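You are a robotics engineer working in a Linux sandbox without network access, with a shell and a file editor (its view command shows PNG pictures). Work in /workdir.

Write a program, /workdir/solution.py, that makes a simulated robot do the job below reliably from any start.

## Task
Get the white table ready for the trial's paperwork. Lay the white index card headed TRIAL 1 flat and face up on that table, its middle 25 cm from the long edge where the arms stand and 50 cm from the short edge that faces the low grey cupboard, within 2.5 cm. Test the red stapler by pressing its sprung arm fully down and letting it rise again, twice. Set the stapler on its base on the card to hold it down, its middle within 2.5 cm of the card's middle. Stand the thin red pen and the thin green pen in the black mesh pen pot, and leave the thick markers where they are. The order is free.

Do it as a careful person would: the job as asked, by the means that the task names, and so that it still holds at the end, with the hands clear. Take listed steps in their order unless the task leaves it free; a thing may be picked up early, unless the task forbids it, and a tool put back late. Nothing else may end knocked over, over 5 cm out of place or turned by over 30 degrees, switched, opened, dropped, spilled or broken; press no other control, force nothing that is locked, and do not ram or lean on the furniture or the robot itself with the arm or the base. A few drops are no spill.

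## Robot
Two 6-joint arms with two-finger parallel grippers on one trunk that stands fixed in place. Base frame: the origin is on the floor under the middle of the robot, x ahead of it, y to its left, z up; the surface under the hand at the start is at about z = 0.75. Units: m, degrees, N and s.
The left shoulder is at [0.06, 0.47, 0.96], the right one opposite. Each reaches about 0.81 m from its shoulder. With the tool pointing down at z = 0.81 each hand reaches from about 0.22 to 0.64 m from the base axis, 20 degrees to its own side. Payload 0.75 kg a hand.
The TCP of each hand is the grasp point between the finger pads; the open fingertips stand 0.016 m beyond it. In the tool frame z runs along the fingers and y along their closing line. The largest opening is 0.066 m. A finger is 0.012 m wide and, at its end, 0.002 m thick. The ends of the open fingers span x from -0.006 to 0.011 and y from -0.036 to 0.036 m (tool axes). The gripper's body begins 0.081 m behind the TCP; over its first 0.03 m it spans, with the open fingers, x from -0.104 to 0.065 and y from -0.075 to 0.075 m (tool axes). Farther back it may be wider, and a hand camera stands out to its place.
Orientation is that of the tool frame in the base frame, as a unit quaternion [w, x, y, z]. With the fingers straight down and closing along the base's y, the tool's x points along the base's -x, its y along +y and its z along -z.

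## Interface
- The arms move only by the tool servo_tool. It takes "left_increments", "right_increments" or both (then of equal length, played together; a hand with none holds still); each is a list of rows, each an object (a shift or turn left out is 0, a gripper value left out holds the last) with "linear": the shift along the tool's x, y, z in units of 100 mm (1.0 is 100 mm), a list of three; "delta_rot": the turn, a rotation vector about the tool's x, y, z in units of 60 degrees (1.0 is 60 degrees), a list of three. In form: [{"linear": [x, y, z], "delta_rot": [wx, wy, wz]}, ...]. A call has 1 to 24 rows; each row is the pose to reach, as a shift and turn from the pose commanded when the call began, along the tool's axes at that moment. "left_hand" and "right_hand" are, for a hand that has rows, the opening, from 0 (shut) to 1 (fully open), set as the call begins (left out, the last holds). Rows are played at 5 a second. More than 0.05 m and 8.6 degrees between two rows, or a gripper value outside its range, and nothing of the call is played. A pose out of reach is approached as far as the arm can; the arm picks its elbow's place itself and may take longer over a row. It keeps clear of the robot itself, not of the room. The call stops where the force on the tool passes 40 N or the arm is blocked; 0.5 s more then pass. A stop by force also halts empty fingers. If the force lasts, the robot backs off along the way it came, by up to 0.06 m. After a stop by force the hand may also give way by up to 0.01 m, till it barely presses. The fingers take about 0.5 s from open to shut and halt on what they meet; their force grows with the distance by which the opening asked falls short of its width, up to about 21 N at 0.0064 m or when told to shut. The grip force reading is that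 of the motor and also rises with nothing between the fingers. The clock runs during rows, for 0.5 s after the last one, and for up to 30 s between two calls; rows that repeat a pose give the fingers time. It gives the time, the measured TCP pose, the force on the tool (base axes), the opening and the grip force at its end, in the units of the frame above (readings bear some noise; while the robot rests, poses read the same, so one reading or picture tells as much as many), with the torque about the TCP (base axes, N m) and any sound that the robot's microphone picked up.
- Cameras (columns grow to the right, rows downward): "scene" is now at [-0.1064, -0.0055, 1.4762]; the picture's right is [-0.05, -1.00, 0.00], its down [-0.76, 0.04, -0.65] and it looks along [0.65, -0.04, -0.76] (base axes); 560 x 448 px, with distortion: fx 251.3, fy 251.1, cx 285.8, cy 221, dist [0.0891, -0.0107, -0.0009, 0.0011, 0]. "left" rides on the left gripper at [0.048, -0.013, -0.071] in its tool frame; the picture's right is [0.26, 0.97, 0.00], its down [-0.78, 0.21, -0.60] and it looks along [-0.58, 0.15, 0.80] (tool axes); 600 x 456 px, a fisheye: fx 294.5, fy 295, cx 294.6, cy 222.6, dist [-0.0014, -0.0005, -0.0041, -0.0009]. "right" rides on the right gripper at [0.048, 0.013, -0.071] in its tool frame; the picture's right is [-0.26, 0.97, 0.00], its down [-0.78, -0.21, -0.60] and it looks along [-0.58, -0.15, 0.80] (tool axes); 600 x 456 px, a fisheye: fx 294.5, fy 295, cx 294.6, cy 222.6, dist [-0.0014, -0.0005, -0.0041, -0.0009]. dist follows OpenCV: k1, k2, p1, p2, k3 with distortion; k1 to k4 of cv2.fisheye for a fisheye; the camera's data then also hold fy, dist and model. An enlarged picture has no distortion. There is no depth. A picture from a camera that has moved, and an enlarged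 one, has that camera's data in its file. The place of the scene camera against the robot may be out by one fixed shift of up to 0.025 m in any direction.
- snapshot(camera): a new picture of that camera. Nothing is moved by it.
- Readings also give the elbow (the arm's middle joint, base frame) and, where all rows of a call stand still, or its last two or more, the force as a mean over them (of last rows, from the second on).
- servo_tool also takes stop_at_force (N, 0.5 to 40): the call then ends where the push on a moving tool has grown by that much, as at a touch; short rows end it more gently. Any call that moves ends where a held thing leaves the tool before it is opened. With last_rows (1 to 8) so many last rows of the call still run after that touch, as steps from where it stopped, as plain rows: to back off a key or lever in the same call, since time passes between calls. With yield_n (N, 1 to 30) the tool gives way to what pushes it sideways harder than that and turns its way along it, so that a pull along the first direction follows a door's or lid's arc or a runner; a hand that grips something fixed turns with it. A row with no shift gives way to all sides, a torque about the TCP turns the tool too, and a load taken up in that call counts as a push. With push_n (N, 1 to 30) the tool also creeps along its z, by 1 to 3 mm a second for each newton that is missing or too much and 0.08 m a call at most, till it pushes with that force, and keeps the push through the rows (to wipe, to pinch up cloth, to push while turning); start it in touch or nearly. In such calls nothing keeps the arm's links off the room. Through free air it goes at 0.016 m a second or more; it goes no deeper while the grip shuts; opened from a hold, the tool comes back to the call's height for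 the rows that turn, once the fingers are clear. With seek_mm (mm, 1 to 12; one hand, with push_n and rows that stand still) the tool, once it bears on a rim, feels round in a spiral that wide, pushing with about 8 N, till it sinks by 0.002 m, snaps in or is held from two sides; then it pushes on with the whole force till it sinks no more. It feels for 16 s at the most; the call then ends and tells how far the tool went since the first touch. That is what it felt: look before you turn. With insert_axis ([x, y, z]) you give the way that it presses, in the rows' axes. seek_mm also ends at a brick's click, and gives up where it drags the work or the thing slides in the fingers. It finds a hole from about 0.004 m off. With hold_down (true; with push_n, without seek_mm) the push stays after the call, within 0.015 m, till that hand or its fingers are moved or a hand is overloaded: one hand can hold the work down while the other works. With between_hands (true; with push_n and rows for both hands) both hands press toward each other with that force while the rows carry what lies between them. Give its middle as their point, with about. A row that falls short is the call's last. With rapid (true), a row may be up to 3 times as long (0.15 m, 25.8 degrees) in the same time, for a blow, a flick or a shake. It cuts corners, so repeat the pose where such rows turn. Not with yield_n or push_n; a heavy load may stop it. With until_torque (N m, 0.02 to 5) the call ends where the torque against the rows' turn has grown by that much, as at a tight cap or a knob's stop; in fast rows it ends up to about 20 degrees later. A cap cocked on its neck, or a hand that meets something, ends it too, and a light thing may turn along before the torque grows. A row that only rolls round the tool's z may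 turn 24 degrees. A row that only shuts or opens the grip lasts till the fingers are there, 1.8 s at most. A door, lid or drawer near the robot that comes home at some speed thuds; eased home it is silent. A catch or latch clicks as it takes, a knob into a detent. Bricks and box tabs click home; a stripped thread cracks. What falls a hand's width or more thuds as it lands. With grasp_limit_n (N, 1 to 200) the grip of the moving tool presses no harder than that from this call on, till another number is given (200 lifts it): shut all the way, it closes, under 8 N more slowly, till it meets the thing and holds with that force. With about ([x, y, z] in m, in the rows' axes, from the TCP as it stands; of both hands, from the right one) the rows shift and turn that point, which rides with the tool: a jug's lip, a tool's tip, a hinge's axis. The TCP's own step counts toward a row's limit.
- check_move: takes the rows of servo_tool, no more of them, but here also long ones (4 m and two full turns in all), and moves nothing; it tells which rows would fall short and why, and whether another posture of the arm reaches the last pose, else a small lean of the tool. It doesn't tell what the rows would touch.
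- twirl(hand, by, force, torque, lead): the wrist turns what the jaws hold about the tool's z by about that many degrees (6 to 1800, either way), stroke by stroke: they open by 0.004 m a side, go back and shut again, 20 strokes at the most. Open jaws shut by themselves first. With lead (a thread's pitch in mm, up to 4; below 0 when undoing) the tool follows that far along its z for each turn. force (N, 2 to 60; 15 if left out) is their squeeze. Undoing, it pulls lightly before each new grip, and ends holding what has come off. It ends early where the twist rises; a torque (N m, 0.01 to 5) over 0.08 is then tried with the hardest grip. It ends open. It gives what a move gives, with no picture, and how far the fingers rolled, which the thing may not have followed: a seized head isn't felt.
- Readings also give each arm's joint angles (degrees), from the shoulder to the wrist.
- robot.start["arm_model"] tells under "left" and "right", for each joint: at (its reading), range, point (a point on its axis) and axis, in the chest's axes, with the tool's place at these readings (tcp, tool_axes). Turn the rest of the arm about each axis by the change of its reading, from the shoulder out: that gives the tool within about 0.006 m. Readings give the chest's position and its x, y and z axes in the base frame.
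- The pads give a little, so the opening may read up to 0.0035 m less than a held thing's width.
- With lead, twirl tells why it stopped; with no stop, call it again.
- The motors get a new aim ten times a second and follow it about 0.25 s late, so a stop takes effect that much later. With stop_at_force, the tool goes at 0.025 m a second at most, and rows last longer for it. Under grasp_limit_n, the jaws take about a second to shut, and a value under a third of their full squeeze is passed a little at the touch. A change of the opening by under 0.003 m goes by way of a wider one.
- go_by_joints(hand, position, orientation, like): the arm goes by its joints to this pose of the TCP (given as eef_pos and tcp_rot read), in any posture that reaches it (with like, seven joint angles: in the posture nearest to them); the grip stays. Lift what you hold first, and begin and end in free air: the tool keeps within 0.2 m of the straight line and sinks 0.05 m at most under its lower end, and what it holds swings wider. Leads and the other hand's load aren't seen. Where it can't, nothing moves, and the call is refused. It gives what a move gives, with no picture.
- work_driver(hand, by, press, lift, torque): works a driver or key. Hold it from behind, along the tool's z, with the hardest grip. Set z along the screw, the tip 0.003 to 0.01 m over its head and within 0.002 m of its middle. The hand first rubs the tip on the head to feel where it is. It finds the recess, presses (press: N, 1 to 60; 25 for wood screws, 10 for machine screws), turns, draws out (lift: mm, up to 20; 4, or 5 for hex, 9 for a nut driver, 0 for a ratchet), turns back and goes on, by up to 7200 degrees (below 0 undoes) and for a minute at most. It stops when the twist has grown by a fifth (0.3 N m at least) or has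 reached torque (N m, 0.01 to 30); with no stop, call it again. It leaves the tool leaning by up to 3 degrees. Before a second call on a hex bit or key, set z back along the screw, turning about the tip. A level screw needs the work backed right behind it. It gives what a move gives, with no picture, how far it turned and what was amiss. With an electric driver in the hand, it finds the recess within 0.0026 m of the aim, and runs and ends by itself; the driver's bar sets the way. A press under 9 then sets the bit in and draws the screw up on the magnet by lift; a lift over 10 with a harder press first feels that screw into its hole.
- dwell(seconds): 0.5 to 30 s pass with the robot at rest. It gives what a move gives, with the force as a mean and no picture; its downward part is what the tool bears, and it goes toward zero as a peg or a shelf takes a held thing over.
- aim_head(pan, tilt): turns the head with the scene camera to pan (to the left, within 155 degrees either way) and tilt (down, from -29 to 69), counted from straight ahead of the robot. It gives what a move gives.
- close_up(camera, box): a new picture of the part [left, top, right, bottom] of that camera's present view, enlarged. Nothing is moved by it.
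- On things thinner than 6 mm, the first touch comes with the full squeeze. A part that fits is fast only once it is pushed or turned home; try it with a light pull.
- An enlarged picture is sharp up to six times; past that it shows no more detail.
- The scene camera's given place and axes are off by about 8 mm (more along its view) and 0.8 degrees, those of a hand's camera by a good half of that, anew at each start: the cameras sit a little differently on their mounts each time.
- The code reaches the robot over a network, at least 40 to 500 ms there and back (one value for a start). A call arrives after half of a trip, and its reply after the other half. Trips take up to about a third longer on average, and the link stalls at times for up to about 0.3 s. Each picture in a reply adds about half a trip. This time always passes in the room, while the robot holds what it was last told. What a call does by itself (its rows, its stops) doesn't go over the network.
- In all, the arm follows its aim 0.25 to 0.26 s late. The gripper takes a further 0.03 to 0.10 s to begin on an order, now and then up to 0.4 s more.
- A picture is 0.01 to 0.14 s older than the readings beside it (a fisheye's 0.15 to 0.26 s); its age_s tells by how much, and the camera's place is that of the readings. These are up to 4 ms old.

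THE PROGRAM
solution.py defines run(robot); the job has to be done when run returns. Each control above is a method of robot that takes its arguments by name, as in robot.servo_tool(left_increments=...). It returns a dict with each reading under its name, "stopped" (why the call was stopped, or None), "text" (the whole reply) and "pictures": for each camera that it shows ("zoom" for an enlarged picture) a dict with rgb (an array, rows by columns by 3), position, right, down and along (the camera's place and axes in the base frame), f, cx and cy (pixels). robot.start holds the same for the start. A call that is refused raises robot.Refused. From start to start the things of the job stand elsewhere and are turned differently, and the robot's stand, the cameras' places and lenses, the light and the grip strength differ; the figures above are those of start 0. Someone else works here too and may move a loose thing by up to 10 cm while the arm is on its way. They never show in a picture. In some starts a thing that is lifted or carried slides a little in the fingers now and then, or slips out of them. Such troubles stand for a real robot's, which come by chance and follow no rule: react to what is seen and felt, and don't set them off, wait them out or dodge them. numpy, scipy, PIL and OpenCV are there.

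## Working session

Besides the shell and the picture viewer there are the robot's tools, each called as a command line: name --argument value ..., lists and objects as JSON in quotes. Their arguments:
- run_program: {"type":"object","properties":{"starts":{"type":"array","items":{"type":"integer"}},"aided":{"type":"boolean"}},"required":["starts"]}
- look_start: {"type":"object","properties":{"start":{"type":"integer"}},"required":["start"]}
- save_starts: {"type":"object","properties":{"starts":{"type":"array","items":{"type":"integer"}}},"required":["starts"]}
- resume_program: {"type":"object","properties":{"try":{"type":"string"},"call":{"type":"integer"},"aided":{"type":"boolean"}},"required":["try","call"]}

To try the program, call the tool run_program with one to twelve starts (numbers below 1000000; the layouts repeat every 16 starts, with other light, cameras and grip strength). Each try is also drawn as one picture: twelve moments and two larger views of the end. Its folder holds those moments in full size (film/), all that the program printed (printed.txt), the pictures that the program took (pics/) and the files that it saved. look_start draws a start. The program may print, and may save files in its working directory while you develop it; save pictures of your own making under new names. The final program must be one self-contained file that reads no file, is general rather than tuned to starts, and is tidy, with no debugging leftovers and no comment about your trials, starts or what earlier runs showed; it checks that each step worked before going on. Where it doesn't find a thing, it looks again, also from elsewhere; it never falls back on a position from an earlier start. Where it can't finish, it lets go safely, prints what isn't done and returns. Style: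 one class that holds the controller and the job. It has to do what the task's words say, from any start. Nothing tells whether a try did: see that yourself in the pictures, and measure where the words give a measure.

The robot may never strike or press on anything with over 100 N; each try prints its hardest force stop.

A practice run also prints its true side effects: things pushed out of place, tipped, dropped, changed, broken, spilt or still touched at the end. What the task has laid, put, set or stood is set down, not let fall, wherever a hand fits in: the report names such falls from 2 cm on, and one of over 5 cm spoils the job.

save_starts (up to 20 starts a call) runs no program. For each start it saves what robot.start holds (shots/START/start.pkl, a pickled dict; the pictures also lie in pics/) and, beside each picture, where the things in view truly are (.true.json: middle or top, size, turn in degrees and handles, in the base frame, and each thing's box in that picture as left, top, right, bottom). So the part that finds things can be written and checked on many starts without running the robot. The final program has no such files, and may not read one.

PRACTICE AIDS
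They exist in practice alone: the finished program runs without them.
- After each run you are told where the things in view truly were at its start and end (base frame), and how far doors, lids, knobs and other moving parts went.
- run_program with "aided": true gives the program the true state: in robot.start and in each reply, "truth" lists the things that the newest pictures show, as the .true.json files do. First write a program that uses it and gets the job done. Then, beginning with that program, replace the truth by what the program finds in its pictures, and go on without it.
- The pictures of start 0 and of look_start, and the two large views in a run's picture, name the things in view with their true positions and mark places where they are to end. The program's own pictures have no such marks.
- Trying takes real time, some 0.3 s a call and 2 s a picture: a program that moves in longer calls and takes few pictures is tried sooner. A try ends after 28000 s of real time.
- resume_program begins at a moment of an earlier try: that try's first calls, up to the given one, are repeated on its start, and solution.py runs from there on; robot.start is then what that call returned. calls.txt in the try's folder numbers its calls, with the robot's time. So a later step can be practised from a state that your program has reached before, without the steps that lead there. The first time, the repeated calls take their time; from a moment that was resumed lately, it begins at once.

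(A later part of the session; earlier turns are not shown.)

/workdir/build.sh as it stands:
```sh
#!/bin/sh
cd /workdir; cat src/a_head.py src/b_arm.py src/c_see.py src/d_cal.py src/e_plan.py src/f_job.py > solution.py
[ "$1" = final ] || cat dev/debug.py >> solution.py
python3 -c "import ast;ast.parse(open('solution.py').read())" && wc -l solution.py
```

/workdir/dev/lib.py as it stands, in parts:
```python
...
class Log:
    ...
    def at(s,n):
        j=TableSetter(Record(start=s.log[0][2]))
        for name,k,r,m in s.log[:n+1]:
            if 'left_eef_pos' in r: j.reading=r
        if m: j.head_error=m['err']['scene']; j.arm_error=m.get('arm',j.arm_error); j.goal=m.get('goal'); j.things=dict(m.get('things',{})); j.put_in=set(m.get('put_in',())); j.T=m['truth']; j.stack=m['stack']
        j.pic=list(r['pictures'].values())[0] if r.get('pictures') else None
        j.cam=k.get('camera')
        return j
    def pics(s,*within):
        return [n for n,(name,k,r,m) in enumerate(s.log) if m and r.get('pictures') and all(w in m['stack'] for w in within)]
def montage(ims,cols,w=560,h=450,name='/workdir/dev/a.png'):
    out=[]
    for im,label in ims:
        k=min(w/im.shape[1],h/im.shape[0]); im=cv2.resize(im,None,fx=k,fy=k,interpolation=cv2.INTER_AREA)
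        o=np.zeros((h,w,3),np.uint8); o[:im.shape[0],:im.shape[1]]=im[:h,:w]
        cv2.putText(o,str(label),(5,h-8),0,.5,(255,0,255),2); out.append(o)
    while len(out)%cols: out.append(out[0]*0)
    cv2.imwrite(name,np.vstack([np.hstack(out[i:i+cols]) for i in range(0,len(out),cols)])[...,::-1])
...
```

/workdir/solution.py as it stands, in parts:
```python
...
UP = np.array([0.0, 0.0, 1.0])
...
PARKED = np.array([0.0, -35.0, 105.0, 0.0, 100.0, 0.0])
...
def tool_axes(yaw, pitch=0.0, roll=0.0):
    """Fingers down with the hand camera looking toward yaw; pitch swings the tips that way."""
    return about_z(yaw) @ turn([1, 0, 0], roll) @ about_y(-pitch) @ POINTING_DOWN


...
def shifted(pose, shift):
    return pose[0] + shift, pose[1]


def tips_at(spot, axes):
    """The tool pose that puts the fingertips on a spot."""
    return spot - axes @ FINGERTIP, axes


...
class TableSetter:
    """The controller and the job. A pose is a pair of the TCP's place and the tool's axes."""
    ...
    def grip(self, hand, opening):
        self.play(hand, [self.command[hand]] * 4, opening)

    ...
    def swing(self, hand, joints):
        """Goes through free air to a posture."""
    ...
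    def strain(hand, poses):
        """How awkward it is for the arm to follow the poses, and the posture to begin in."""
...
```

run_program --starts '[0,4,5,6,7,8,9,10]' --aided true

```text
start 0: the program ran to its end; ended at 431 s after 267 calls; force stops 0; side effects: none; picture: runs/010_start0/film.png
truly, at the start (base frame, m): trial card middle [0.268, 0.23, 0.751], turned 90.0 degrees; work table top [0.43, 0.31, 0.75], turned 0.0 degrees; stapler arm middle [0.517, -0.121, 0.791], turned to -0.0 degrees (shut 0.0, open 9.0); stapler middle [0.516, -0.121, 0.766], turned 0.0 degrees; pen middle [0.523, 0.147, 0.755], turned -104.0 degrees; pen pot middle [0.412, 0.42, 0.799], turned 66.0 degrees; pen middle [0.286, -0.001, 0.755], turned -71.0 degrees
truly, at the end (base frame, m): trial card middle [0.416, 0.005, 0.751], turned 89.0 degrees; work table top [0.43, 0.31, 0.75], turned 0.0 degrees; stapler arm middle [0.416, 0.007, 0.793], turned to -0.0 degrees (shut 0.0, open 9.0); stapler middle [0.414, 0.007, 0.768], turned -1.0 degrees; pen middle [0.413, 0.414, 0.813], turned 131.0 degrees; pen pot middle [0.412, 0.42, 0.799], turned 66.0 degrees; pen middle [0.421, 0.421, 0.814], turned 128.0 degrees; kitchen scale tare button middle [0.494, -0.425, 0.769], slid to -0.0 (shut 0.0, open 0.002)
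truly, parts that move: stapler arm turns from 0 (shut) to 9 (open) degrees: -0 at the start, -0 to 9 on the way, -0 at the end; kitchen scale tare button slides from 0 (shut) to 2 (open) mm: -0 at the start, -0 to -0 on the way, -0 at the end

start 4: the program ran to its end; ended at 677 s after 457 calls; force stops 0; side effects: none; picture: runs/010_start4/film.png
truly, at the start (base frame, m): trial card middle [0.237, 0.07, 0.751], turned 90.0 degrees; work table top [0.43, 0.31, 0.75], turned 0.0 degrees; stapler arm middle [0.505, -0.095, 0.791], turned to -0.0 degrees (shut 0.0, open 9.0); stapler middle [0.504, -0.095, 0.766], turned 0.0 degrees; pen middle [0.526, 0.249, 0.755], turned -175.0 degrees; pen pot middle [0.56, 0.154, 0.799], turned -1.0 degrees; pen middle [0.357, -0.154, 0.755], turned 54.0 degrees; kitchen scale tare button middle [0.494, -0.425, 0.769], slid to -0.0 (shut 0.0, open 0.002); kitchen scale middle [0.58, -0.37, 0.759], turned -90.0 degrees
truly, at the end (base frame, m): trial card middle [0.246, 0.068, 0.751], turned 91.0 degrees; work table top [0.43, 0.31, 0.75], turned 0.0 degrees; stapler arm middle [0.507, -0.094, 0.791], turned to -0.0 degrees (shut 0.0, open 9.0); stapler middle [0.506, -0.094, 0.766], turned 0.0 degrees; pen middle [0.566, 0.172, 0.82], turned 39.0 degrees; pen pot middle [0.559, 0.153, 0.799], turned -2.0 degrees; pen middle [0.584, 0.146, 0.823], turned -21.0 degrees; block middle [0.432, 0.627, 0.803], turned 1.0 degrees
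truly, parts that move: stapler arm turns from 0 (shut) to 9 (open) degrees: -0 at the start, -0 to 9 on the way, -0 at the end; kitchen scale tare button slides from 0 (shut) to 2 (open) mm: -0 at the start, -0 to -0 on the way, -0 at the end
Looking again: the fingers missed the green pen
Looking again: the stapler is not seen where it was
Looking again: the table was not felt
Looking again: the table was not felt
Not done: lay the card in its place
Not done: set the stapler on the card

start 5: the program ran to its end; ended at 377 s after 269 calls; force stops 0; side effects: none; picture: runs/010_start5/film.png
truly, at the start (base frame, m): trial card middle [0.334, 0.101, 0.751], turned 90.0 degrees; work table top [0.43, 0.31, 0.75], turned 0.0 degrees; stapler arm middle [0.631, -0.137, 0.791], turned to -0.0 degrees (shut 0.0, open 9.0); stapler middle [0.63, -0.137, 0.766], turned 0.0 degrees; pen middle [0.616, 0.185, 0.755], turned 156.0 degrees; pen pot middle [0.619, 0.292, 0.799], turned 134.0 degrees; pen middle [0.233, -0.117, 0.755], turned 79.0 degrees
truly, at the end (base frame, m): trial card middle [0.415, 0.0, 0.751], turned 90.0 degrees; work table top [0.43, 0.31, 0.75], turned 0.0 degrees; stapler arm middle [0.646, -0.081, 0.791], turned to -0.0 degrees (shut 0.0, open 9.0); stapler middle [0.645, -0.081, 0.766], turned 18.0 degrees; pen middle [0.603, 0.271, 0.824], turned -116.0 degrees; pen pot middle [0.619, 0.292, 0.799], turned 134.0 degrees; pen middle [0.622, 0.282, 0.813], turned -123.0 degrees; block middle [0.432, 0.609, 0.803], turned 1.0 degrees
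truly, parts that move: stapler arm turns from 0 (shut) to 9 (open) degrees: -0 at the start, -0 to 9 on the way, -0 at the end; kitchen scale tare button slides from 0 (shut) to 2 (open) mm: -0 at the start, -0 to -0 on the way, -0 at the end
Looking again: no way was found to carry the stapler
Looking again: no way was found to carry the stapler
Looking again: no way was found to carry the stapler
Looking again: no way was found to carry the stapler
Looking again: no way was found to carry the stapler
Looking again: no way was found to carry the stapler
Not done: set the stapler on the card

start 6: the program ran to its end; ended at 482 s after 282 calls; force stops 0; side effects: none; picture: runs/010_start6/film.png
truly, at the start (base frame, m): trial card middle [0.259, 0.16, 0.751], turned 90.0 degrees; work table top [0.43, 0.31, 0.75], turned 0.0 degrees; stapler arm middle [0.457, -0.145, 0.791], turned to -0.0 degrees (shut 0.0, open 9.0); stapler middle [0.456, -0.145, 0.766], turned 0.0 degrees; pen middle [0.566, 0.124, 0.755], turned 108.0 degrees; pen pot middle [0.581, 0.403, 0.799], turned 116.0 degrees; pen middle [0.306, -0.019, 0.755], turned 64.0 degrees; kitchen scale tare button middle [0.494, -0.425, 0.769], slid to -0.0 (shut 0.0, open 0.002)
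truly, at the end (base frame, m): trial card middle [0.416, 0.001, 0.751], turned 90.0 degrees; work table top [0.43, 0.31, 0.75], turned 0.0 degrees; stapler arm middle [0.415, 0.007, 0.793], turned to -0.0 degrees (shut 0.0, open 9.0); stapler middle [0.413, 0.007, 0.768], turned -1.0 degrees; pen middle [0.588, 0.406, 0.812], turned 46.0 degrees; pen pot middle [0.581, 0.403, 0.799], turned 116.0 degrees; pen middle [0.563, 0.396, 0.819], turned -138.0 degrees; kitchen scale tare button middle [0.494, -0.425, 0.769], slid to -0.0 (shut 0.0, open 0.002); block middle [0.432, 0.698, 0.803], turned 1.0 degrees
truly, parts that move: stapler arm turns from 0 (shut) to 9 (open) degrees: -0 at the start, -0 to 9 on the way, -0 at the end; kitchen scale tare button slides from 0 (shut) to 2 (open) mm: -0 at the start, -0 to -0 on the way, -0 at the end
Looking again: the fingers missed the red pen
Looking again: the stapler is not seen where it was

start 7: the program ran to its end; ended at 439 s after 323 calls; force stops 0; side effects: none; picture: runs/010_start7/film.png
truly, at the start (base frame, m): trial card middle [0.26, 0.218, 0.751], turned 90.0 degrees; work table top [0.48, 0.31, 0.75], turned 0.0 degrees; stapler arm middle [0.433, -0.112, 0.791], turned to -0.0 degrees (shut 0.0, open 9.0); stapler middle [0.432, -0.112, 0.766], turned 0.0 degrees; pen middle [0.4, 0.25, 0.755], turned -46.0 degrees; pen pot middle [0.401, 0.385, 0.799], turned 17.0 degrees; pen middle [0.281, -0.258, 0.755], turned 32.0 degrees; block middle [0.569, 0.485, 0.802], turned 0.0 degrees
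truly, at the end (base frame, m): trial card middle [0.469, 0.004, 0.751], turned 91.0 degrees; work table top [0.48, 0.31, 0.75], turned 0.0 degrees; stapler arm middle [0.465, 0.006, 0.793], turned to -0.0 degrees (shut 0.0, open 9.0); stapler middle [0.464, 0.006, 0.768], turned 2.0 degrees; pen middle [0.399, 0.392, 0.812], turned 107.0 degrees; pen pot middle [0.401, 0.385, 0.799], turned 17.0 degrees; pen middle [0.416, 0.407, 0.823], turned 69.0 degrees; block middle [0.408, 0.657, 0.803], turned 1.0 degrees
truly, parts that move: stapler arm turns from 0 (shut) to 9 (open) degrees: -0 at the start, -0 to 9 on the way, -0 at the end; kitchen scale tare button slides from 0 (shut) to 2 (open) mm: -0 at the start, -0 to -0 on the way, -0 at the end
Looking again: the fingers missed the red pen

start 8: the program ran to its end; ended at 554 s after 243 calls; force stops 0; side effects: pen pot was pushed out of place; picture: runs/010_start8/film.png
truly, at the start (base frame, m): trial card middle [0.372, 0.067, 0.751], turned 90.0 degrees; work table top [0.38, 0.31, 0.75], turned 0.0 degrees; stapler arm middle [0.52, -0.216, 0.791], turned to -0.0 degrees (shut 0.0, open 9.0); stapler middle [0.519, -0.216, 0.766], turned 0.0 degrees; pen middle [0.549, 0.09, 0.755], turned -84.0 degrees; pen pot middle [0.466, 0.242, 0.799], turned -3.0 degrees; pen middle [0.37, -0.148, 0.755], turned -104.0 degrees; block middle [0.543, 0.391, 0.802], turned 0.0 degrees
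truly, at the end (base frame, m): trial card middle [0.37, 0.006, 0.751], turned 90.0 degrees; work table top [0.38, 0.31, 0.75], turned 0.0 degrees; stapler arm middle [0.371, 0.008, 0.793], turned to -0.0 degrees (shut 0.0, open 9.0); stapler middle [0.37, 0.008, 0.768], turned -1.0 degrees; pen middle [0.572, 0.095, 0.756], turned -59.0 degrees; pen pot middle [0.474, 0.096, 0.799], turned 46.0 degrees; pen middle [0.468, 0.077, 0.821], turned 62.0 degrees; block middle [0.382, 0.563, 0.803], turned 1.0 degrees; kitchen scale tare button middle [0.444, -0.425, 0.769], slid to -0.0 (shut 0.0, open 0.002); block middle [0.38, 0.719, 0.804], turned 3.0 degrees
truly, parts that move: stapler arm turns from 0 (shut) to 9 (open) degrees: -0 at the start, -0 to 9 on the way, -0 at the end; kitchen scale tare button slides from 0 (shut) to 2 (open) mm: -0 at the start, -0 to -0 on the way, -0 at the end
Looking again: the pen pot is not seen where it was
Looking again: no way was found to bring the red pen to the pot
Looking again: no way was found to bring the red pen to the pot
Looking again: no way was found to bring the red pen to the pot
Looking again: no way was found to bring the red pen to the pot
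Looking again: no way was found to bring the red pen to the pot
Not done: stand the red pen in the pot

start 9: the program ran to its end; ended at 702 s after 627 calls; force stops 0; side effects: none; picture: runs/010_start9/film.png
truly, at the start (base frame, m): trial card middle [0.383, 0.019, 0.751], turned 90.0 degrees; work table top [0.48, 0.36, 0.75], turned 0.0 degrees; stapler arm middle [0.544, -0.079, 0.791], turned to -0.0 degrees (shut 0.0, open 9.0); stapler middle [0.543, -0.079, 0.766], turned 0.0 degrees; pen middle [0.433, 0.192, 0.755], turned 21.0 degrees; pen pot middle [0.614, 0.314, 0.799], turned 65.0 degrees; pen middle [0.27, -0.131, 0.755], turned -74.0 degrees; kitchen scale tare button middle [0.544, -0.375, 0.769], slid to -0.0 (shut 0.0, open 0.002)
truly, at the end (base frame, m): trial card middle [0.467, 0.046, 0.751], turned 92.0 degrees; work table top [0.48, 0.36, 0.75], turned 0.0 degrees; stapler arm middle [0.466, 0.05, 0.793], turned to -0.0 degrees (shut 0.0, open 9.0); stapler middle [0.465, 0.049, 0.768], turned 22.0 degrees; pen middle [0.615, 0.293, 0.821], turned 92.0 degrees; pen pot middle [0.614, 0.314, 0.799], turned 65.0 degrees; pen middle [0.279, -0.189, 0.755], turned -74.0 degrees
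truly, parts that move: stapler arm turns from 0 (shut) to 9 (open) degrees: -0 at the start, -0 to 9 on the way, -0 at the end; kitchen scale tare button slides from 0 (shut) to 2 (open) mm: -0 at the start, -0 to -0 on the way, -0 at the end
Looking again: the table was not felt
Looking again: the table was not felt
Looking again: the table was not felt
Looking again: the table was not felt
Looking again: the table was not felt
Looking again: the table was not felt
Not done: stand the green pen in the pot

start 10: the program ran to its end; ended at 498 s after 298 calls; force stops 0; side effects: none; picture: runs/010_start10/film.png
truly, at the start (base frame, m): trial card middle [0.215, 0.154, 0.751], turned 90.0 degrees; work table top [0.43, 0.26, 0.75], turned 0.0 degrees; stapler arm middle [0.421, -0.179, 0.791], turned to -0.0 degrees (shut 0.0, open 9.0); stapler middle [0.42, -0.179, 0.766], turned 0.0 degrees; pen middle [0.351, 0.143, 0.755], turned 149.0 degrees; pen pot middle [0.548, 0.244, 0.799], turned 77.0 degrees; pen middle [0.292, -0.289, 0.755], turned 128.0 degrees
truly, at the end (base frame, m): trial card middle [0.418, -0.045, 0.751], turned 92.0 degrees; work table top [0.43, 0.26, 0.75], turned 0.0 degrees; stapler arm middle [0.417, -0.043, 0.793], turned to -0.0 degrees (shut 0.0, open 9.0); stapler middle [0.416, -0.043, 0.768], turned 2.0 degrees; pen middle [0.53, 0.259, 0.821], turned -69.0 degrees; pen pot middle [0.548, 0.244, 0.799], turned 77.0 degrees; pen middle [0.543, 0.249, 0.813], turned 3.0 degrees; block middle [0.398, 0.607, 0.803], turned 1.0 degrees; kitchen scale tare button middle [0.494, -0.475, 0.769], slid to -0.0 (shut 0.0, open 0.002)
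truly, parts that move: stapler arm turns from 0 (shut) to 9 (open) degrees: -0 at the start, -0 to 9 on the way, -0 at the end; kitchen scale tare button slides from 0 (shut) to 2 (open) mm: -0 at the start, -0 to -0 on the way, -0 at the end
```

```bash
cd /workdir && cat > dev/sec.sh <<'E'
#!/bin/bash
# sec.sh RUN PATTERN NTH [lines]: the nth section that begins with "> PATTERN", up to the next survey
awk -v p="^> $2" -v n=${3:-1} '$0~p{c++; if(c==n)on=1} on&&/^> survey/{exit} on' /workdir/runs/$1/out.txt | grep -vE 'standing|pic (zoom|scene)|^> (carry|feel_down|insert_pen|ease_off|find_hang)' | sed 's/ lag .*//; s/ q  *$//; s/  */ /g; s/ tips//' | cut -c1-170 | head -${4:-70}
E
chmod +x dev/sec.sh; grep -hE '^   (arm|goal)' runs/010_*/out.txt | sed 's/array//g; s/  */ /g'; dev/sec.sh 010_start9 'pot_pen green' 1 50; dev/sec.sh 010_start4 slide_card 1 50
```

```text
 arm {'left': ([-1. , -0.3, 0.1, 3.3, -1.9, 4. , -3.2, 1.2, -0.7]), 'right': ([-0.3, 0. , -0.2, -0. , -0.4, 0.2, -3.2, 0.8, -0.9])} 
 goal [0.419 0. 0.75 ] GOALERR [-0.609 0.017]
 arm {'left': ([ 0.1, 0. , -0. , -0.5, 1. , -0.2, 3.9, -2.4, -0.8]), 'right': ([-0.4, 0. , -0.2, 1.7, -2.8, -2.2, -7.1, -2.7, 0.2])} 
 goal [ 0.42 -0.052 0.75 ] GOALERR [ 0.275 -1.797]
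 arm {'left': ([-0.7, -0.5, 0.5, 2.1, 2.5, 0.5, 9.7, -2.6, 0.2]), 'right': ([ 0.8, 0.2, -0.4, -1.8, -1.9, -1.3, -9. , -2.4, -1.5])} 
 goal [ 0.419 -0.002 0.75 ] GOALERR [-1.34 -1.519]
 arm {'left': ([ 0.3, -0.2, 0.2, -1. , 1.6, 4.4, 7.3, -4.2, -0.2]), 'right': ([ 0.2, 0. , -0.2, -0.9, -2. , -2.2, -8.1, -0.6, -0.7])} 
 goal [ 0.417 -0.002 0.75 ] GOALERR [-2.742 -1.768]
 arm {'left': ([-0.1, -0.1, 0.1, 0.1, 0.4, 5.8, 0.1, -0.5, -1.6]), 'right': ([-1.2, 0.1, -0.6, 4.1, 1.3, -0.1, 1. , -1.6, -0. ])} 
 goal [0.418 0.002 0.75 ] GOALERR [-1.769 2.093]
 arm {'left': ([ 0.2, -0.4, 0.3, -0. , 1.3, 0.9, 4.1, -0.3, -1.5]), 'right': ([-0.1, -0.3, 0.1, -0.8, 1.5, 4.4, -0.3, 2.8, -0.3])} 
 goal [ 0.467 -0.001 0.75 ] GOALERR [-2.869 -0.688]
 arm {'left': ([ 0.6, -0.1, 0.1, -2. , -1.2, -1.7, -2.4, -2. , -0.1]), 'right': ([ 0.3, 0.1, -0. , -1.3, -0.2, 1.8, -0.7, 2.4, 0. ])} 
 goal [0.37 0.001 0.75 ] GOALERR [0.199 0.559]
 arm {'left': ([-0.6, -0.2, -0. , 1.4, 0.8, -1.3, 1.4, -2.4, -1. ]), 'right': ([ 0.3, -0.1, 0.2, -0.9, -0.6, 1.1, -0.6, -0.1, -0.3])} 
 goal [0.471 0.051 0.75 ] GOALERR [0.846 0.694]
> pot_pen green
> approach {hand=left opening=0.036 lean=30 way=1 point_down=True cost=2.661 joints=[ 65.863 27.174 75.677 12.469 49.209 -24.898]} green
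 #112 155s swing l [267.3 -69.6 933.9] F [-6.8, 17.7, -1.1] w 0.0356 q [ 66 27 77 12 50 -25] 
 #113 157s move l [266.5 -72.1 824.2] F [1.9, -3.7, 6.2] w 0.0657
 move err [0.1 1.3 1.3]
 find green glance eye 1.48 {at=[ 0.272 -0.135 0.75 ] yaw=-72.784 score=0.976} ERR [ 1.7 -4.2] 1
 #115 158s move l [258.2 -92.4 790.4] F [-6.0, 16.9, 4.2] w 0.0356
 ~ green [0.279, -0.189, 0.755] -74.0 tilt 0 [0.75, 0.76]
 move err [-1. 1.5 -2.6]
 #116 160s move l [259.1 -94.3 767.5] F [3.1, -2.8, 5.0] w 0.0356
 move err [-0.1 -0.2 0.5]
 #117 161s nudge l [259.1 -94.7 765.3] F [2.9, -4.5, 5.7] w 0.0356
 #118 162s nudge l [258.8 -94.3 763.7] F [1.6, -3.5, 5.3] w 0.0356
 #119 163s nudge l [258.7 -94.2 763.3] F [1.3, -3.2, 5.8] w 0.0356 q left hand out of reach, approached as far as the arm can: row 1 (row 1: the arm would meet the robot'
 #120 164s nudge l [258.5 -93.6 762.1] F [-0.8, 3.2, 6.1] w 0.0356 q left hand out of reach, approached as far as the arm can: row 2 (row 2: the arm would meet the robot'
 #121 164s nudge l [258.4 -93.5 761.9] F [-2.1, 4.3, 5.0] w 0.0356 q left hand out of reach, approached as far as the arm can: row 1 (row 1: the arm would meet the robot'
 #122 165s nudge l [258.3 -93.5 761.7] F [-0.4, 0.7, 4.6] w 0.0356 q left hand out of reach, approached as far as the arm can: row 1 (row 1: the arm would meet the robot'
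 #123 166s nudge l [258.2 -93.6 761.5] F [0.7, 1.2, 4.6] w 0.0356 q left hand out of reach, approached as far as the arm can: row 1 (row 1: the arm would meet the robot's
 #124 167s nudge l [258.1 -93.5 761.2] F [0.1, 0.2, 5.8] w 0.0356
 #125 168s nudge l [258.1 -93.4 761. ] F [-0.9, 2.4, 5.0] w 0.0356 q left hand out of reach, approached as far as the arm can: row 1 (row 1: the arm would meet the robot'
 #126 169s nudge l [258.2 -93.2 760.8] F [-0.4, 2.1, 5.0] w 0.0356
 #127 170s nudge l [258.1 -93.1 760.5] F [-0.2, 1.6, 5.3] w 0.0356
 #128 170s nudge l [258.1 -93.1 760.3] F [-1.1, 2.4, 4.4] w 0.0356 q left hand out of reach, approached as far as the arm can: row 1 (row 1: the arm would meet the robot'
 #129 172s nudge l [257.9 -93.3 760. ] F [-0.8, 2.2, 3.5] w 0.0356
 #130 172s nudge l [257.8 -93.2 759.8] F [-1.1, 2.9, 4.7] w 0.0356
 #131 173s nudge l [257.8 -93.2 759.7] F [-1.1, 0.9, 4.3] w 0.0356 q left hand out of reach, approached as far as the arm can: row 1 (row 1: the arm would meet the robot'
 #132 174s nudge l [257.7 -93.1 759.5] F [-0.2, 2.8, 3.9] w 0.0356 q left hand out of reach, approached as far as the arm can: row 2 (row 2: the arm would meet the robot'
 #133 175s nudge l [257.8 -92.7 759.4] F [-1.1, 2.9, 5.0] w 0.0356 q left hand out of reach, approached as far as the arm can: row 2 (row 2: the arm would meet the robot'
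 #134 176s nudge l [257.6 -92.6 759.2] F [-0.4, 2.8, 3.9] w 0.0356
 #135 177s nudge l [257.7 -92.6 759. ] F [-1.2, 1.9, 4.1] w 0.0356
 #136 178s nudge l [257.6 -92.5 758.9] F [0.1, 2.0, 2.7] w 0.0356
 #137 179s nudge l [257.5 -92.5 758.8] F [-0.5, 3.2, 3.4] w 0.0356 q left hand out of reach, approached as far as the arm can: row 1 (row 1: the arm would meet the robot'
 #138 180s nudge l [257.5 -92.5 758.6] F [-1.0, 3.0, 4.0] w 0.0356 q left hand out of reach, approached as far as the arm can: row 2 (row 2: the arm would meet the robot'
 #139 181s nudge l [257.4 -92.4 758.5] F [-1.1, 2.6, 3.8] w 0.0356 q left hand out of reach, approached as far as the arm can: row 2 (row 2: the arm would meet the robot'
 #140 182s nudge l [257.4 -92.4 758.3] F [-1.7, 1.8, 3.3] w 0.0356 q left hand out of reach, approached as far as the arm can: row 1 (row 1: the arm would meet the robot'
 #141 183s nudge l [257.3 -92.4 758.2] F [-0.3, 2.4, 3.3] w 0.0356
 #142 184s nudge l [257.1 -92.3 758.1] F [-0.3, 3.2, 3.4] w 0.0356 q left hand out of reach, approached as far as the arm can: row 1 (row 1: the arm would meet the robot'
 #143 184s nudge l [257.1 -92.2 758. ] F [-0.4, 2.3, 2.5] w 0.0356 q left hand out of reach, approached as far as the arm can: row 2 (row 2: the arm would meet the robot'
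 #144 186s nudge l [257.1 -92.2 757.8] F [-0.7, 2.3, 2.9] w 0.0356 q left hand out of reach, approached as far as the arm can: row 2 (row 2: the arm would meet the robot'
 #145 186s nudge l [257.1 -92.1 757.7] F [-1.0, 2.7, 4.2] w 0.0356 q left hand out of reach, approached as far as the arm can: row 1 (row 1: the arm would meet the robot'
 #146 187s nudge l [257.1 -92.4 757.5] F [-0.9, 3.1, 3.8] w 0.0356
 #147 188s nudge l [257.1 -92.4 757.4] F [-0.7, 2.8, 2.9] w 0.0356
 #148 189s nudge l [257.1 -92.4 757.3] F [-0.2, 2.4, 2.8] w 0.0356 q left hand out of reach, approached as far as the arm can: row 1 (row 1: the arm would meet the robot'
 #149 190s nudge l [257.1 -92.3 757.2] F [-0.9, 1.9, 3.3] w 0.0356 q left hand out of reach, approached as far as the arm can: row 1 (row 1: the arm would meet the robot'
 #150 191s nudge l [257. -92.3 757.1] F [-1.9, 2.4, 3.2] w 0.0356 q left hand out of reach, approached as far as the arm can: row 1 (row 1: the arm would meet the robot's
 #151 192s nudge l [257. -92.3 757. ] F [-0.5, 1.7, 2.2] w 0.0356
 #152 192s nudge l [257. -92.1 756.9] F [-1.2, 2.4, 2.8] w 0.0356 q left hand out of reach, approached as far as the arm can: row 1 (row 1: the arm would meet the robot's
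 #153 193s nudge l [257. -92. 756.8] F [-1.2, 2.4, 3.0] w 0.0356 q left hand out of reach, approached as far as the arm can: row 1 (row 1: the arm would meet the robot's 
 #154 194s nudge l [257. -92. 756.7] F [-0.3, 1.5, 2.9] w 0.0356
 #155 195s nudge l [256.9 -92. 756.6] F [-0.1, 1.8, 2.5] w 0.0356
> slide_card
> approach {hand=right opening=0.040 cost=1.784 joints=[ 79.712 36.14 56.112 -11.839 85.668 80.394]} card
 #219 324s swing r [184.7 39.4 934.9] F [-5.0, -22.5, -3.3] w 0.0102 q [ 79 37 57 -11 86 80] 
 #220 326s move r [198.8 65.6 823.2] F [-4.7, -19.1, 2.3] w 0.066
 move err [ 1.4 -1.3 0.2]
 find card glance eye 1.47 None 
 #222 pic right
 find card confirm eye 0.9 {at=[0.238 0.06 0.75 ] yaw=-2.400 score=0.939} ERR [ 0.8 -10. ] -92
 #223 332s move r [236. 65.9 791.5] F [-7.1, -22.2, 2.7] w 0.0399
 move err [-1.8 -1. -1.5]
 #224 334s move r [236.7 66.8 769.3] F [1.0, 4.7, 5.0] w 0.0399
 move err [-1.1 -0.2 2.3]
 #225 335s nudge r [237. 66.8 766. ] F [1.0, 5.4, 6.2] w 0.0399
 #226 336s nudge r [236.7 65.6 761.5] F [-2.2, -4.2, 5.0] w 0.0399
 #227 338s nudge r [236.8 66.5 761.4] F [-2.1, -6.7, 7.9] w 0.0399
< feel_down True 0.0s
 #228 339s nudge r [273.3 52.6 757. ] F [3.6, 8.8, 3.7] w 0.0399
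 #229 341s nudge r [309.5 37.9 754.5] F [-2.5, -2.5, 5.0] w 0.0399
 #230 343s nudge r [337.6 27.9 753.1] F [-12.6, -16.1, 6.1] w 0.0399
 #231 345s nudge r [379.4 16.5 752.5] F [-18.8, -22.3, 8.5] w 0.0399
 #232 347s nudge r [414.5 -0.5 752.5] F [-20.2, -18.3, 9.5] w 0.0399
 #233 348s nudge r [418.1 -1.9 752.5] F [-20.5, -19.0, 8.7] w 0.0402
 #234 349s ease_off r [418.2 -2.3 752.4] F [-2.7, -3.0, -2.7] w 0.0399
 #235 351s move r [417.7 -3.8 788. ] F [-0.2, 0.4, -8.2] w 0.0399
 move err [-0.4 -1.4 -4.5]
```

```bash
cd /workdir && grep -h 'out of reach' runs/010_*/out.txt runs/009_*/out.txt | sed 's/.*hand out of reach//; s/[0-9.]\+/N/g' | sort | uniq -c | sort -rn | head -5 | cut -c1-400; grep -c 'out of reach' runs/010_*/out.txt; grep -h 'out of reach' runs/010_start9/out.txt | sed -n '1p;30p'; echo; for s in 4 9; do grep -E '^> approach|out of reach|^< feel' runs/010_start$s/out.txt | sed 's/  */ /g' | cut -c1-150 | awk '/out of reach/{if(o++<1)print; next}{o=0;print}' | tail -24; done
```

```text
    224 , approached as far as the arm can: row N (row N: the arm would meet the robot's body; short by N m and N degrees)
      6 , approached as far as the arm can: row N (row N: the arm is stretched; short by N m and N degrees)
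runs/010_start0/out.txt:0
runs/010_start10/out.txt:0
runs/010_start4/out.txt:4
runs/010_start5/out.txt:0
runs/010_start6/out.txt:0
runs/010_start7/out.txt:0
runs/010_start8/out.txt:0
runs/010_start9/out.txt:226
   #119 163s nudge l tips [258.7 -94.2 763.3] F [1.3, -3.2, 5.8] w 0.0356 q   left hand out of reach, approached as far as the arm can: row 1 (row 1: the arm would meet the robot's body; short by 0.003 m and 0.0 degrees)
   #164 203s nudge l tips [257.  -91.9 756. ] F [-1.5, 1.2, 2.0] w 0.0356 q   left hand out of reach, approached as far as the arm can: row 1 (row 1: the arm would meet the robot's body; short by 0.003 m and 0.0 degrees)

< feel_down False 0.0s
> approach {hand=right opening=0.036 cost=0.661 joints=[46.494 13.365 91.784 0. 74.851 -7.265]} green
< feel_down True 0.0s
> approach {hand=left opening=0.036 lean=42 way=1 point_down=False cost=8.251 joints=[ 58.397 41.34 56.112 37.622 58.217 -75.24 ]} green
< feel_down True 0.0s
< feel_down True 0.1s
> approach {hand=right opening=0.010 cost=0.843 joints=[40.984 33.995 59.586 -1.935 76.603 11.19 ]} stapler
> approach {hand=right opening=0.010 cost=0.844 joints=[40.982 33.996 59.584 -1.934 76.604 11.186]} stapler
< feel_down True 0.0s
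< feel_down True 0.0s
> approach {hand=right opening=0.040 cost=1.784 joints=[ 79.712 36.14 56.112 -11.839 85.668 80.394]} card
< feel_down True 0.0s
> approach {hand=right opening=0.040 cost=1.784 joints=[ 79.641 36.14 56.112 -11.836 85.653 80.325]} card
< feel_down True 0.0s
> approach {hand=right opening=0.040 cost=1.784 joints=[ 79.641 36.14 56.112 -11.836 85.653 80.325]} card
< feel_down True 0.0s
> approach {hand=right opening=0.040 cost=1.784 joints=[ 79.643 36.14 56.112 -11.836 85.654 80.327]} card
< feel_down True 0.0s
> approach {hand=left opening=0.040 cost=1.479 joints=[ 51.057 2.831 108.994 21.25 56.675 -63.92 ]} card
 #354 545s nudge l tips [244.9 62.7 753. ] F [-0.6, 1.0, 4.7] w 0.0399 q left hand out of reach, approached as far as the arm can: row 1 (row 1: the a
< feel_down False 0.2s
> approach {hand=left opening=0.040 cost=1.479 joints=[ 51.112 2.744 109.104 21.245 56.635 -63.872]} card
 #423 634s nudge l tips [245.5 65.8 753. ] F [-0.6, 0.2, 4.3] w 0.0399 q left hand out of reach, approached as far as the arm can: row 1 (row 1: the a
< feel_down False 0.3s
 #249 291s move l tips [ 264.4 -149. 1056. ] F [-4.9, 12.0, -3.3] w 0.0356 q left hand out of reach, approached as far as the arm can: row 9 (row 9: t
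> approach {hand=left opening=0.036 lean=30 way=1 point_down=True cost=1.920 joints=[71.181 38.566 56.112 0.835 55.332 -1.664]} green
 #263 309s nudge l tips [ 268. -151.3 761.2] F [0.4, -3.5, 5.0] w 0.0356 q left hand out of reach, approached as far as the arm can: row 1 (row 1: the
< feel_down False 0.2s
 #321 362s move l tips [ 262.8 -144.3 1054.1] F [-4.1, 10.7, -2.6] w 0.0356 q left hand out of reach, approached as far as the arm can: row 9 (row 9: 
> approach {hand=left opening=0.036 lean=30 way=1 point_down=True cost=2.105 joints=[71.173 38.566 56.112 0.857 55.332 -1.709]} green
 #335 382s nudge l tips [ 268.9 -151. 759.3] F [-1.1, 5.0, 5.4] w 0.0356 q left hand out of reach, approached as far as the arm can: row 1 (row 1: the
< feel_down False 0.2s
 #393 434s move l tips [ 264.7 -145.4 1052.7] F [-3.5, 12.5, -3.1] w 0.0356 q left hand out of reach, approached as far as the arm can: row 9 (row 9: 
> approach {hand=left opening=0.036 lean=30 way=1 point_down=True cost=2.104 joints=[71.158 38.566 56.112 0.904 55.334 -1.803]} green
 #408 455s nudge l tips [ 267.2 -150.1 759.3] F [-2.9, 5.8, 5.8] w 0.0356 q left hand out of reach, approached as far as the arm can: row 2 (row 2: th
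< feel_down False 0.2s
 #465 507s move l tips [ 261.2 -141.2 1059.3] F [-3.7, 10.6, -1.7] w 0.0356 q left hand out of reach, approached as far as the arm can: row 10 (row 10
> approach {hand=left opening=0.036 lean=30 way=1 point_down=True cost=2.103 joints=[71.153 38.566 56.112 0.917 55.334 -1.827]} green
 #480 528s nudge l tips [ 268.4 -151.4 759.7] F [-0.8, 2.1, 6.0] w 0.0356 q left hand out of reach, approached as far as the arm can: row 2 (row 2: th
< feel_down False 0.2s
 #537 580s move l tips [ 262.9 -143.9 1054.8] F [-3.5, 9.2, -1.7] w 0.0356 q left hand out of reach, approached as far as the arm can: row 9 (row 9: t
> approach {hand=right opening=0.010 cost=1.368 joints=[40.483 34.175 60.565 -3.369 67.557 10.926]} stapler
< feel_down True 0.0s
< feel_down True 0.0s
> approach {hand=left opening=0.040 cost=0.458 joints=[55.948 25.218 74.508 -2.432 68.504 11.606]} card
< feel_down True 0.0s
> approach {hand=right opening=0.066 cost=5.286 joints=[ 50.633 32.641 67.17 -27.781 61.627 60.075]} stapler
< feel_down False 0.0s
```

```bash
cd /workdir && dev/sec.sh 010_start8 'pot_pen red' 1 70; grep -n '~ pot' runs/010_start8/out.txt | head
```

```text
> pot_pen red
> approach {hand=left opening=0.036 lean=15 way=1 point_down=True cost=6.468 joints=[ 33.873 36.406 56.112 6.604 73.964 -26.353]} red
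 #74 123s swing l [517.6 135.1 934.2] F [-17.3, 12.4, -3.0] w 0.066 q [ 34 37 56 6 75 -26] 
 #75 125s move l [526.8 131.4 822.2] F [3.6, -2.1, 6.2] w 0.066
 move err [-1.6 2. -0.8]
 find red glance eye 1.47 {at=[0.551 0.089 0.75 ] yaw=-84.312 score=0.732} ERR [ 2.3 -0.7] -0
 #77 127s move l [546.3 134.9 788.6] F [-17.3, 10.0, 3.0] w 0.036
 move err [-1.2 2. -4.4]
 #78 129s move l [547.7 135.2 766.4] F [-17.2, 10.2, 4.7] w 0.036
 move err [ 0.2 2.3 -0.6]
 #79 130s nudge l [547.8 134.7 762.9] F [-18.0, 10.4, 4.6] w 0.036
 #80 132s nudge l [548.5 134.7 760.1] F [-13.6, 6.9, 5.1] w 0.036
 #81 133s nudge l [549.7 132.7 759.4] F [1.7, -1.4, 3.9] w 0.036
 #82 135s nudge l [549.9 132.5 757.5] F [1.8, -1.5, 4.5] w 0.036
 #83 136s nudge l [549.3 133. 754.1] F [-4.3, 2.7, 4.2] w 0.036
 #84 137s nudge l [549.4 133.3 752.5] F [-5.0, 3.1, 7.1] w 0.036
 #85 139s nudge l [549.7 133.1 752.5] F [-9.1, 5.3, 9.8] w 0.036
< feel_down True 0.0s
 #86 140s ease_off l [549.9 132.4 754.3] F [0.7, -1.2, -2.6] w 0.036
 #87 142s grip l [550.8 132.5 754.9] F [-3.2, 0.2, 0.4] w 0.0088
 ~ red [0.571, 0.096, 0.757] -59.0 tilt 36 [0.749, 0.764]
 #88 146s move l [530.7 142.8 945.9] F [-0.1, 0.1, -8.4] w 0.0088
 ~ red [0.551, 0.105, 0.946] -59.0 tilt 37 [0.935, 0.956]
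 move err [ 0.8 -1.2 2.7]
 #89 148s swing l [ 456.3 248.8 1011.6] F [12.8, -12.3, 2.2] w 0.0088 q [ 44 17 80 -32 84 -45] 
 ~ red [0.459, 0.214, 0.985] -80.0 tilt 41 [0.935, 1.035]
 #90 149s swing l [ 464.8 240. 1022.6] F [1.5, -0.7, 3.3] w 0.0088 q [ 55 26 89 -71 93 -63] 
 ~ red [0.462, 0.239, 0.978] 43.0 tilt 91 [0.907, 1.05]
 #91 151s move l [ 466.1 243.1 1009.6] F [0.0, -2.4, 5.2] w 0.0088
 ~ red [0.463, 0.243, 0.965] 61.0 tilt 92 [0.894, 1.036]
 move err [-0.8 1.3 -2.2]
 find pot glance eye 1.47 None 
 find pot glance eye 1.47 None 
 #94 pic left
 find pot confirm eye 1.07 None 
! confirm the pen pot is not seen where it was
! insert_pen the pen pot is not seen where it was
! pot_pen the pen pot is not seen where it was
 #95 156s swing l [516.8 132.8 913.2] F [15.2, -10.7, -0.8] w 0.0088 q [ 34 39 56 7 74 -27] 
 ~ red [0.536, 0.095, 0.91] -60.0 tilt 39 [0.895, 0.925]
 ~ pot [0.48, 0.101, 0.799] 54.0 tilt 0 [0.75, 0.848]
 #96 159s move l [547.9 135.8 791.9] F [-17.2, 10.6, 2.9] w 0.0088
 ~ red [0.568, 0.099, 0.79] -59.0 tilt 38 [0.778, 0.802]
 move err [ 0.4 3. -1.1]
> set_down ..
 #97 161s move l [550.5 133.1 766.1] F [-17.2, 10.0, 6.4] w 0.0088
 ~ red [0.57, 0.096, 0.763] -60.0 tilt 38 [0.749, 0.777]
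 move err [-0.3 0.5 1.2]
 #98 162s nudge l [551.3 132.5 766.1] F [-14.3, 9.1, 7.0] w 0.0088
 #99 164s nudge l [552.2 131.8 766.5] F [-15.9, 10.9, 9.4] w 0.0088
 ~ red [0.572, 0.095, 0.764] -59.0 tilt 38 [0.75, 0.777]
 ~ pot [0.482, 0.099, 0.799] 54.0 tilt 0 [0.75, 0.848]
< feel_down True 0.0s
 #100 165s ease_off l [552.3 131.8 766.5] F [8.2, -4.6, -1.6] w 0.0088
 #101 167s grip l [552.6 132.3 766.7] F [7.1, -4.0, -2.6] w 0.0357
 ~ red [0.572, 0.095, 0.756] -59.0 tilt 36 [0.748, 0.763]
 ~ pot [0.474, 0.097, 0.799] 46.0 tilt 0 [0.75, 0.848]
 #102 170s move l [553.4 132. 825.9] F [4.6, -3.7, -7.2] w 0.0357
 move err [ 0.7 -0.2 -0.8]
5:        ~ pot [0.466, 0.242, 0.799] -3.0 tilt 0 [0.75, 0.848]
135:        ~ pot [0.48, 0.101, 0.799] 54.0 tilt 0 [0.75, 0.848]
147:        ~ pot [0.482, 0.099, 0.799] 54.0 tilt 0 [0.75, 0.848]
153:        ~ pot [0.474, 0.097, 0.799] 46.0 tilt 0 [0.75, 0.848]
```

```bash
cd /workdir && cat > dev/pics.py <<'E'
# pics.py RUN n n n ... : montage of those calls' pictures
exec(open('/workdir/dev/lib.py').read())
L=Log(sys.argv[1]); N=list(map(int,sys.argv[2:]))
montage([(L.at(n).pic['rgb'],n) for n in N],min(3,len(N)),440,350)
E
grep -n 'pic ' runs/010_start8/out.txt | awk '{print $2}' | tr '\n' ' ' | cut -c1-400; python3 dev/pics.py 010_start8 70 76 92 93 94 105; sed -n '/^74/,/^96/p' runs/010_start8/calls.txt | cut -c1-200 | head -30
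```

```text
#4 #5 #8 #9 #12 #15 #18 #21 #24 #27 #30 #33 #36 #38 #42 #45 #48 #51 #54 #57 #60 #63 #65 #68 #70 #71 #72 #73 #76 #92 #93 #94 #105 #106 #107 #108 #109 #110 #111 #112 #113 #114 #115 #116 #117 #118 #119 #120 #121 #122 #123 #124 #125 #126 #127 #128 #131 #147 #148 #158 #159 #160 #161 #162 #165 #191 #192 #193 #194 #195 #196 #199 #215 #216 #217 #218 #219 #222 #223 #238 #239 #240 #241 #242 
74 122.6 s go_by_joints
75 124.8 s servo_tool
76 125.3 s close_up
77 127.3 s servo_tool
78 129.2 s servo_tool
79 130.5 s servo_tool
80 131.9 s servo_tool
81 133.3 s servo_tool
82 134.7 s servo_tool
83 136.0 s servo_tool
84 137.3 s servo_tool
85 138.7 s servo_tool
86 140.2 s servo_tool
87 142.1 s servo_tool
88 145.5 s servo_tool
89 147.5 s go_by_joints
90 149.4 s go_by_joints
91 151.2 s servo_tool
92 151.6 s close_up
93 152.3 s close_up
94 153.0 s snapshot
95 156.5 s go_by_joints
96 159.2 s servo_tool
```

View /workdir/dev/a.png

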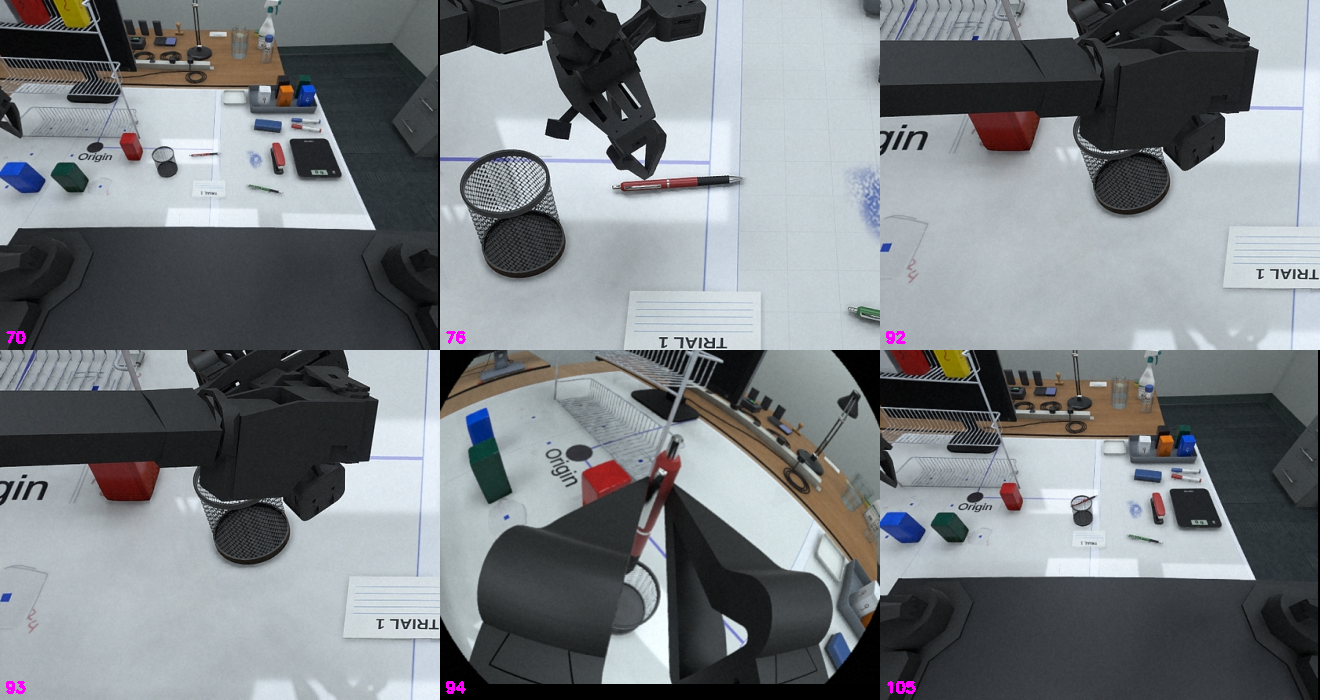

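```bash
cd /workdir && ./build.sh final && cat >> solution.py <<'E'


def run(robot):
    import pickle
    j = TableSetter(robot); rng = np.random.default_rng(0); out = []
    j.swing("right", PARKED)
    for opening in (0.036, 0.066):
        j.grip("left", opening)
        for k in range(45 if opening < .05 else 20):
            while True:
                spot = np.array([rng.uniform(.2, .29), rng.uniform(-.1, .25), .95]); yaw = rng.uniform(-170, 60); pitch = rng.choice([-30, -15, 0, 15, 30, 42])
                top = tips_at(spot, tool_axes(yaw, pitch)); low = shifted(top, -.22 * UP)
                c, q = j.strain("left", [top, low])
                if c < 5: break
            j.swing("left", q)
            place, axes = j.command["left"]
            zs = np.linspace(.835, .72, 24)
            rows = [{"linear": (axes.T @ (UP * (z - .95)) / .1).tolist()} for z in zs]
            r = robot.check_move(left_increments=rows)
            out.append((opening, spot, yaw, pitch, zs, r["text"]))
            if k < 2: print(list(r), r["text"][:500])
    pickle.dump(out, open("deck.pkl", "wb"))
E
```

```text
1318 solution.py
```

run_program --starts '[9]' --aided true

```text
start 9: the program ran to its end; ended at 158 s after 133 calls; force stops 0; side effects: none; picture: runs/011_start9/film.png
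truly, at the start (base frame, m): trial card middle [0.383, 0.019, 0.751], turned 90.0 degrees; work table top [0.48, 0.36, 0.75], turned 0.0 degrees; stapler arm middle [0.544, -0.079, 0.791], turned to -0.0 degrees (shut 0.0, open 9.0); stapler middle [0.543, -0.079, 0.766], turned 0.0 degrees; pen middle [0.433, 0.192, 0.755], turned 21.0 degrees; pen pot middle [0.614, 0.314, 0.799], turned 65.0 degrees; pen middle [0.27, -0.131, 0.755], turned -74.0 degrees; kitchen scale tare button middle [0.544, -0.375, 0.769], slid to -0.0 (shut 0.0, open 0.002)
truly, at the end (base frame, m): trial card middle [0.383, 0.019, 0.751], turned 90.0 degrees; work table top [0.48, 0.36, 0.75], turned 0.0 degrees; stapler arm middle [0.544, -0.079, 0.791], turned to -0.0 degrees (shut 0.0, open 9.0); stapler middle [0.543, -0.079, 0.766], turned 0.0 degrees; pen middle [0.433, 0.192, 0.755], turned 21.0 degrees; pen pot middle [0.614, 0.314, 0.799], turned 65.0 degrees; pen middle [0.27, -0.131, 0.755], turned -74.0 degrees
truly, parts that move: stapler arm turns from 0 (shut) to 9 (open) degrees: -0 at the start, -0 to -0 on the way, -0 at the end; kitchen scale tare button slides from 0 (shut) to 2 (open) mm: -0 at the start, -0 to -0 on the way, -0 at the end
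['stopped', 'text', 'left hand would fall short', 'truth', 'pictures'] left hand would fall short: row 10, 11, 12, 13, 14, 15, 16, 17, 18, 19, 20, 21, 22, 23, 24 (row 10: the arm would meet the robot's body; short by 0.006 m and 0.0 degrees; no clear posture reaches the last pose from here)
['stopped', 'text', 'every row is in reach', 'truth', 'pictures'] every row is in reach
['stopped', 'text', 'left hand would fall short', 'truth', 'pictures'] left hand would fall short: row 10, 11, 12, 13, 14, 15, 16, 17, 18, 19, 20, 21, 22, 23, 24 (row 10: the arm would meet the robot's body; short by 0.005 m and 0.0 degrees; no clear posture reaches the last pose from here; it does with the tool turned by [-17.0, 20.0, -15.0] degrees about the base axes)
['stopped', 'text', 'left hand would fall short', 'truth', 'pictures'] left hand would fall short: row 1, 2, 3, 4, 5, 6, 7, 8, 9, 10, 11, 12, 13, 14, 15, 16, 17, 18, 19, 20, 21, 22, 23, 24 (row 1: the arm would meet the robot's body; short by 0.004 m and 0.0 degrees; no clear posture reaches the last pose from here)
```

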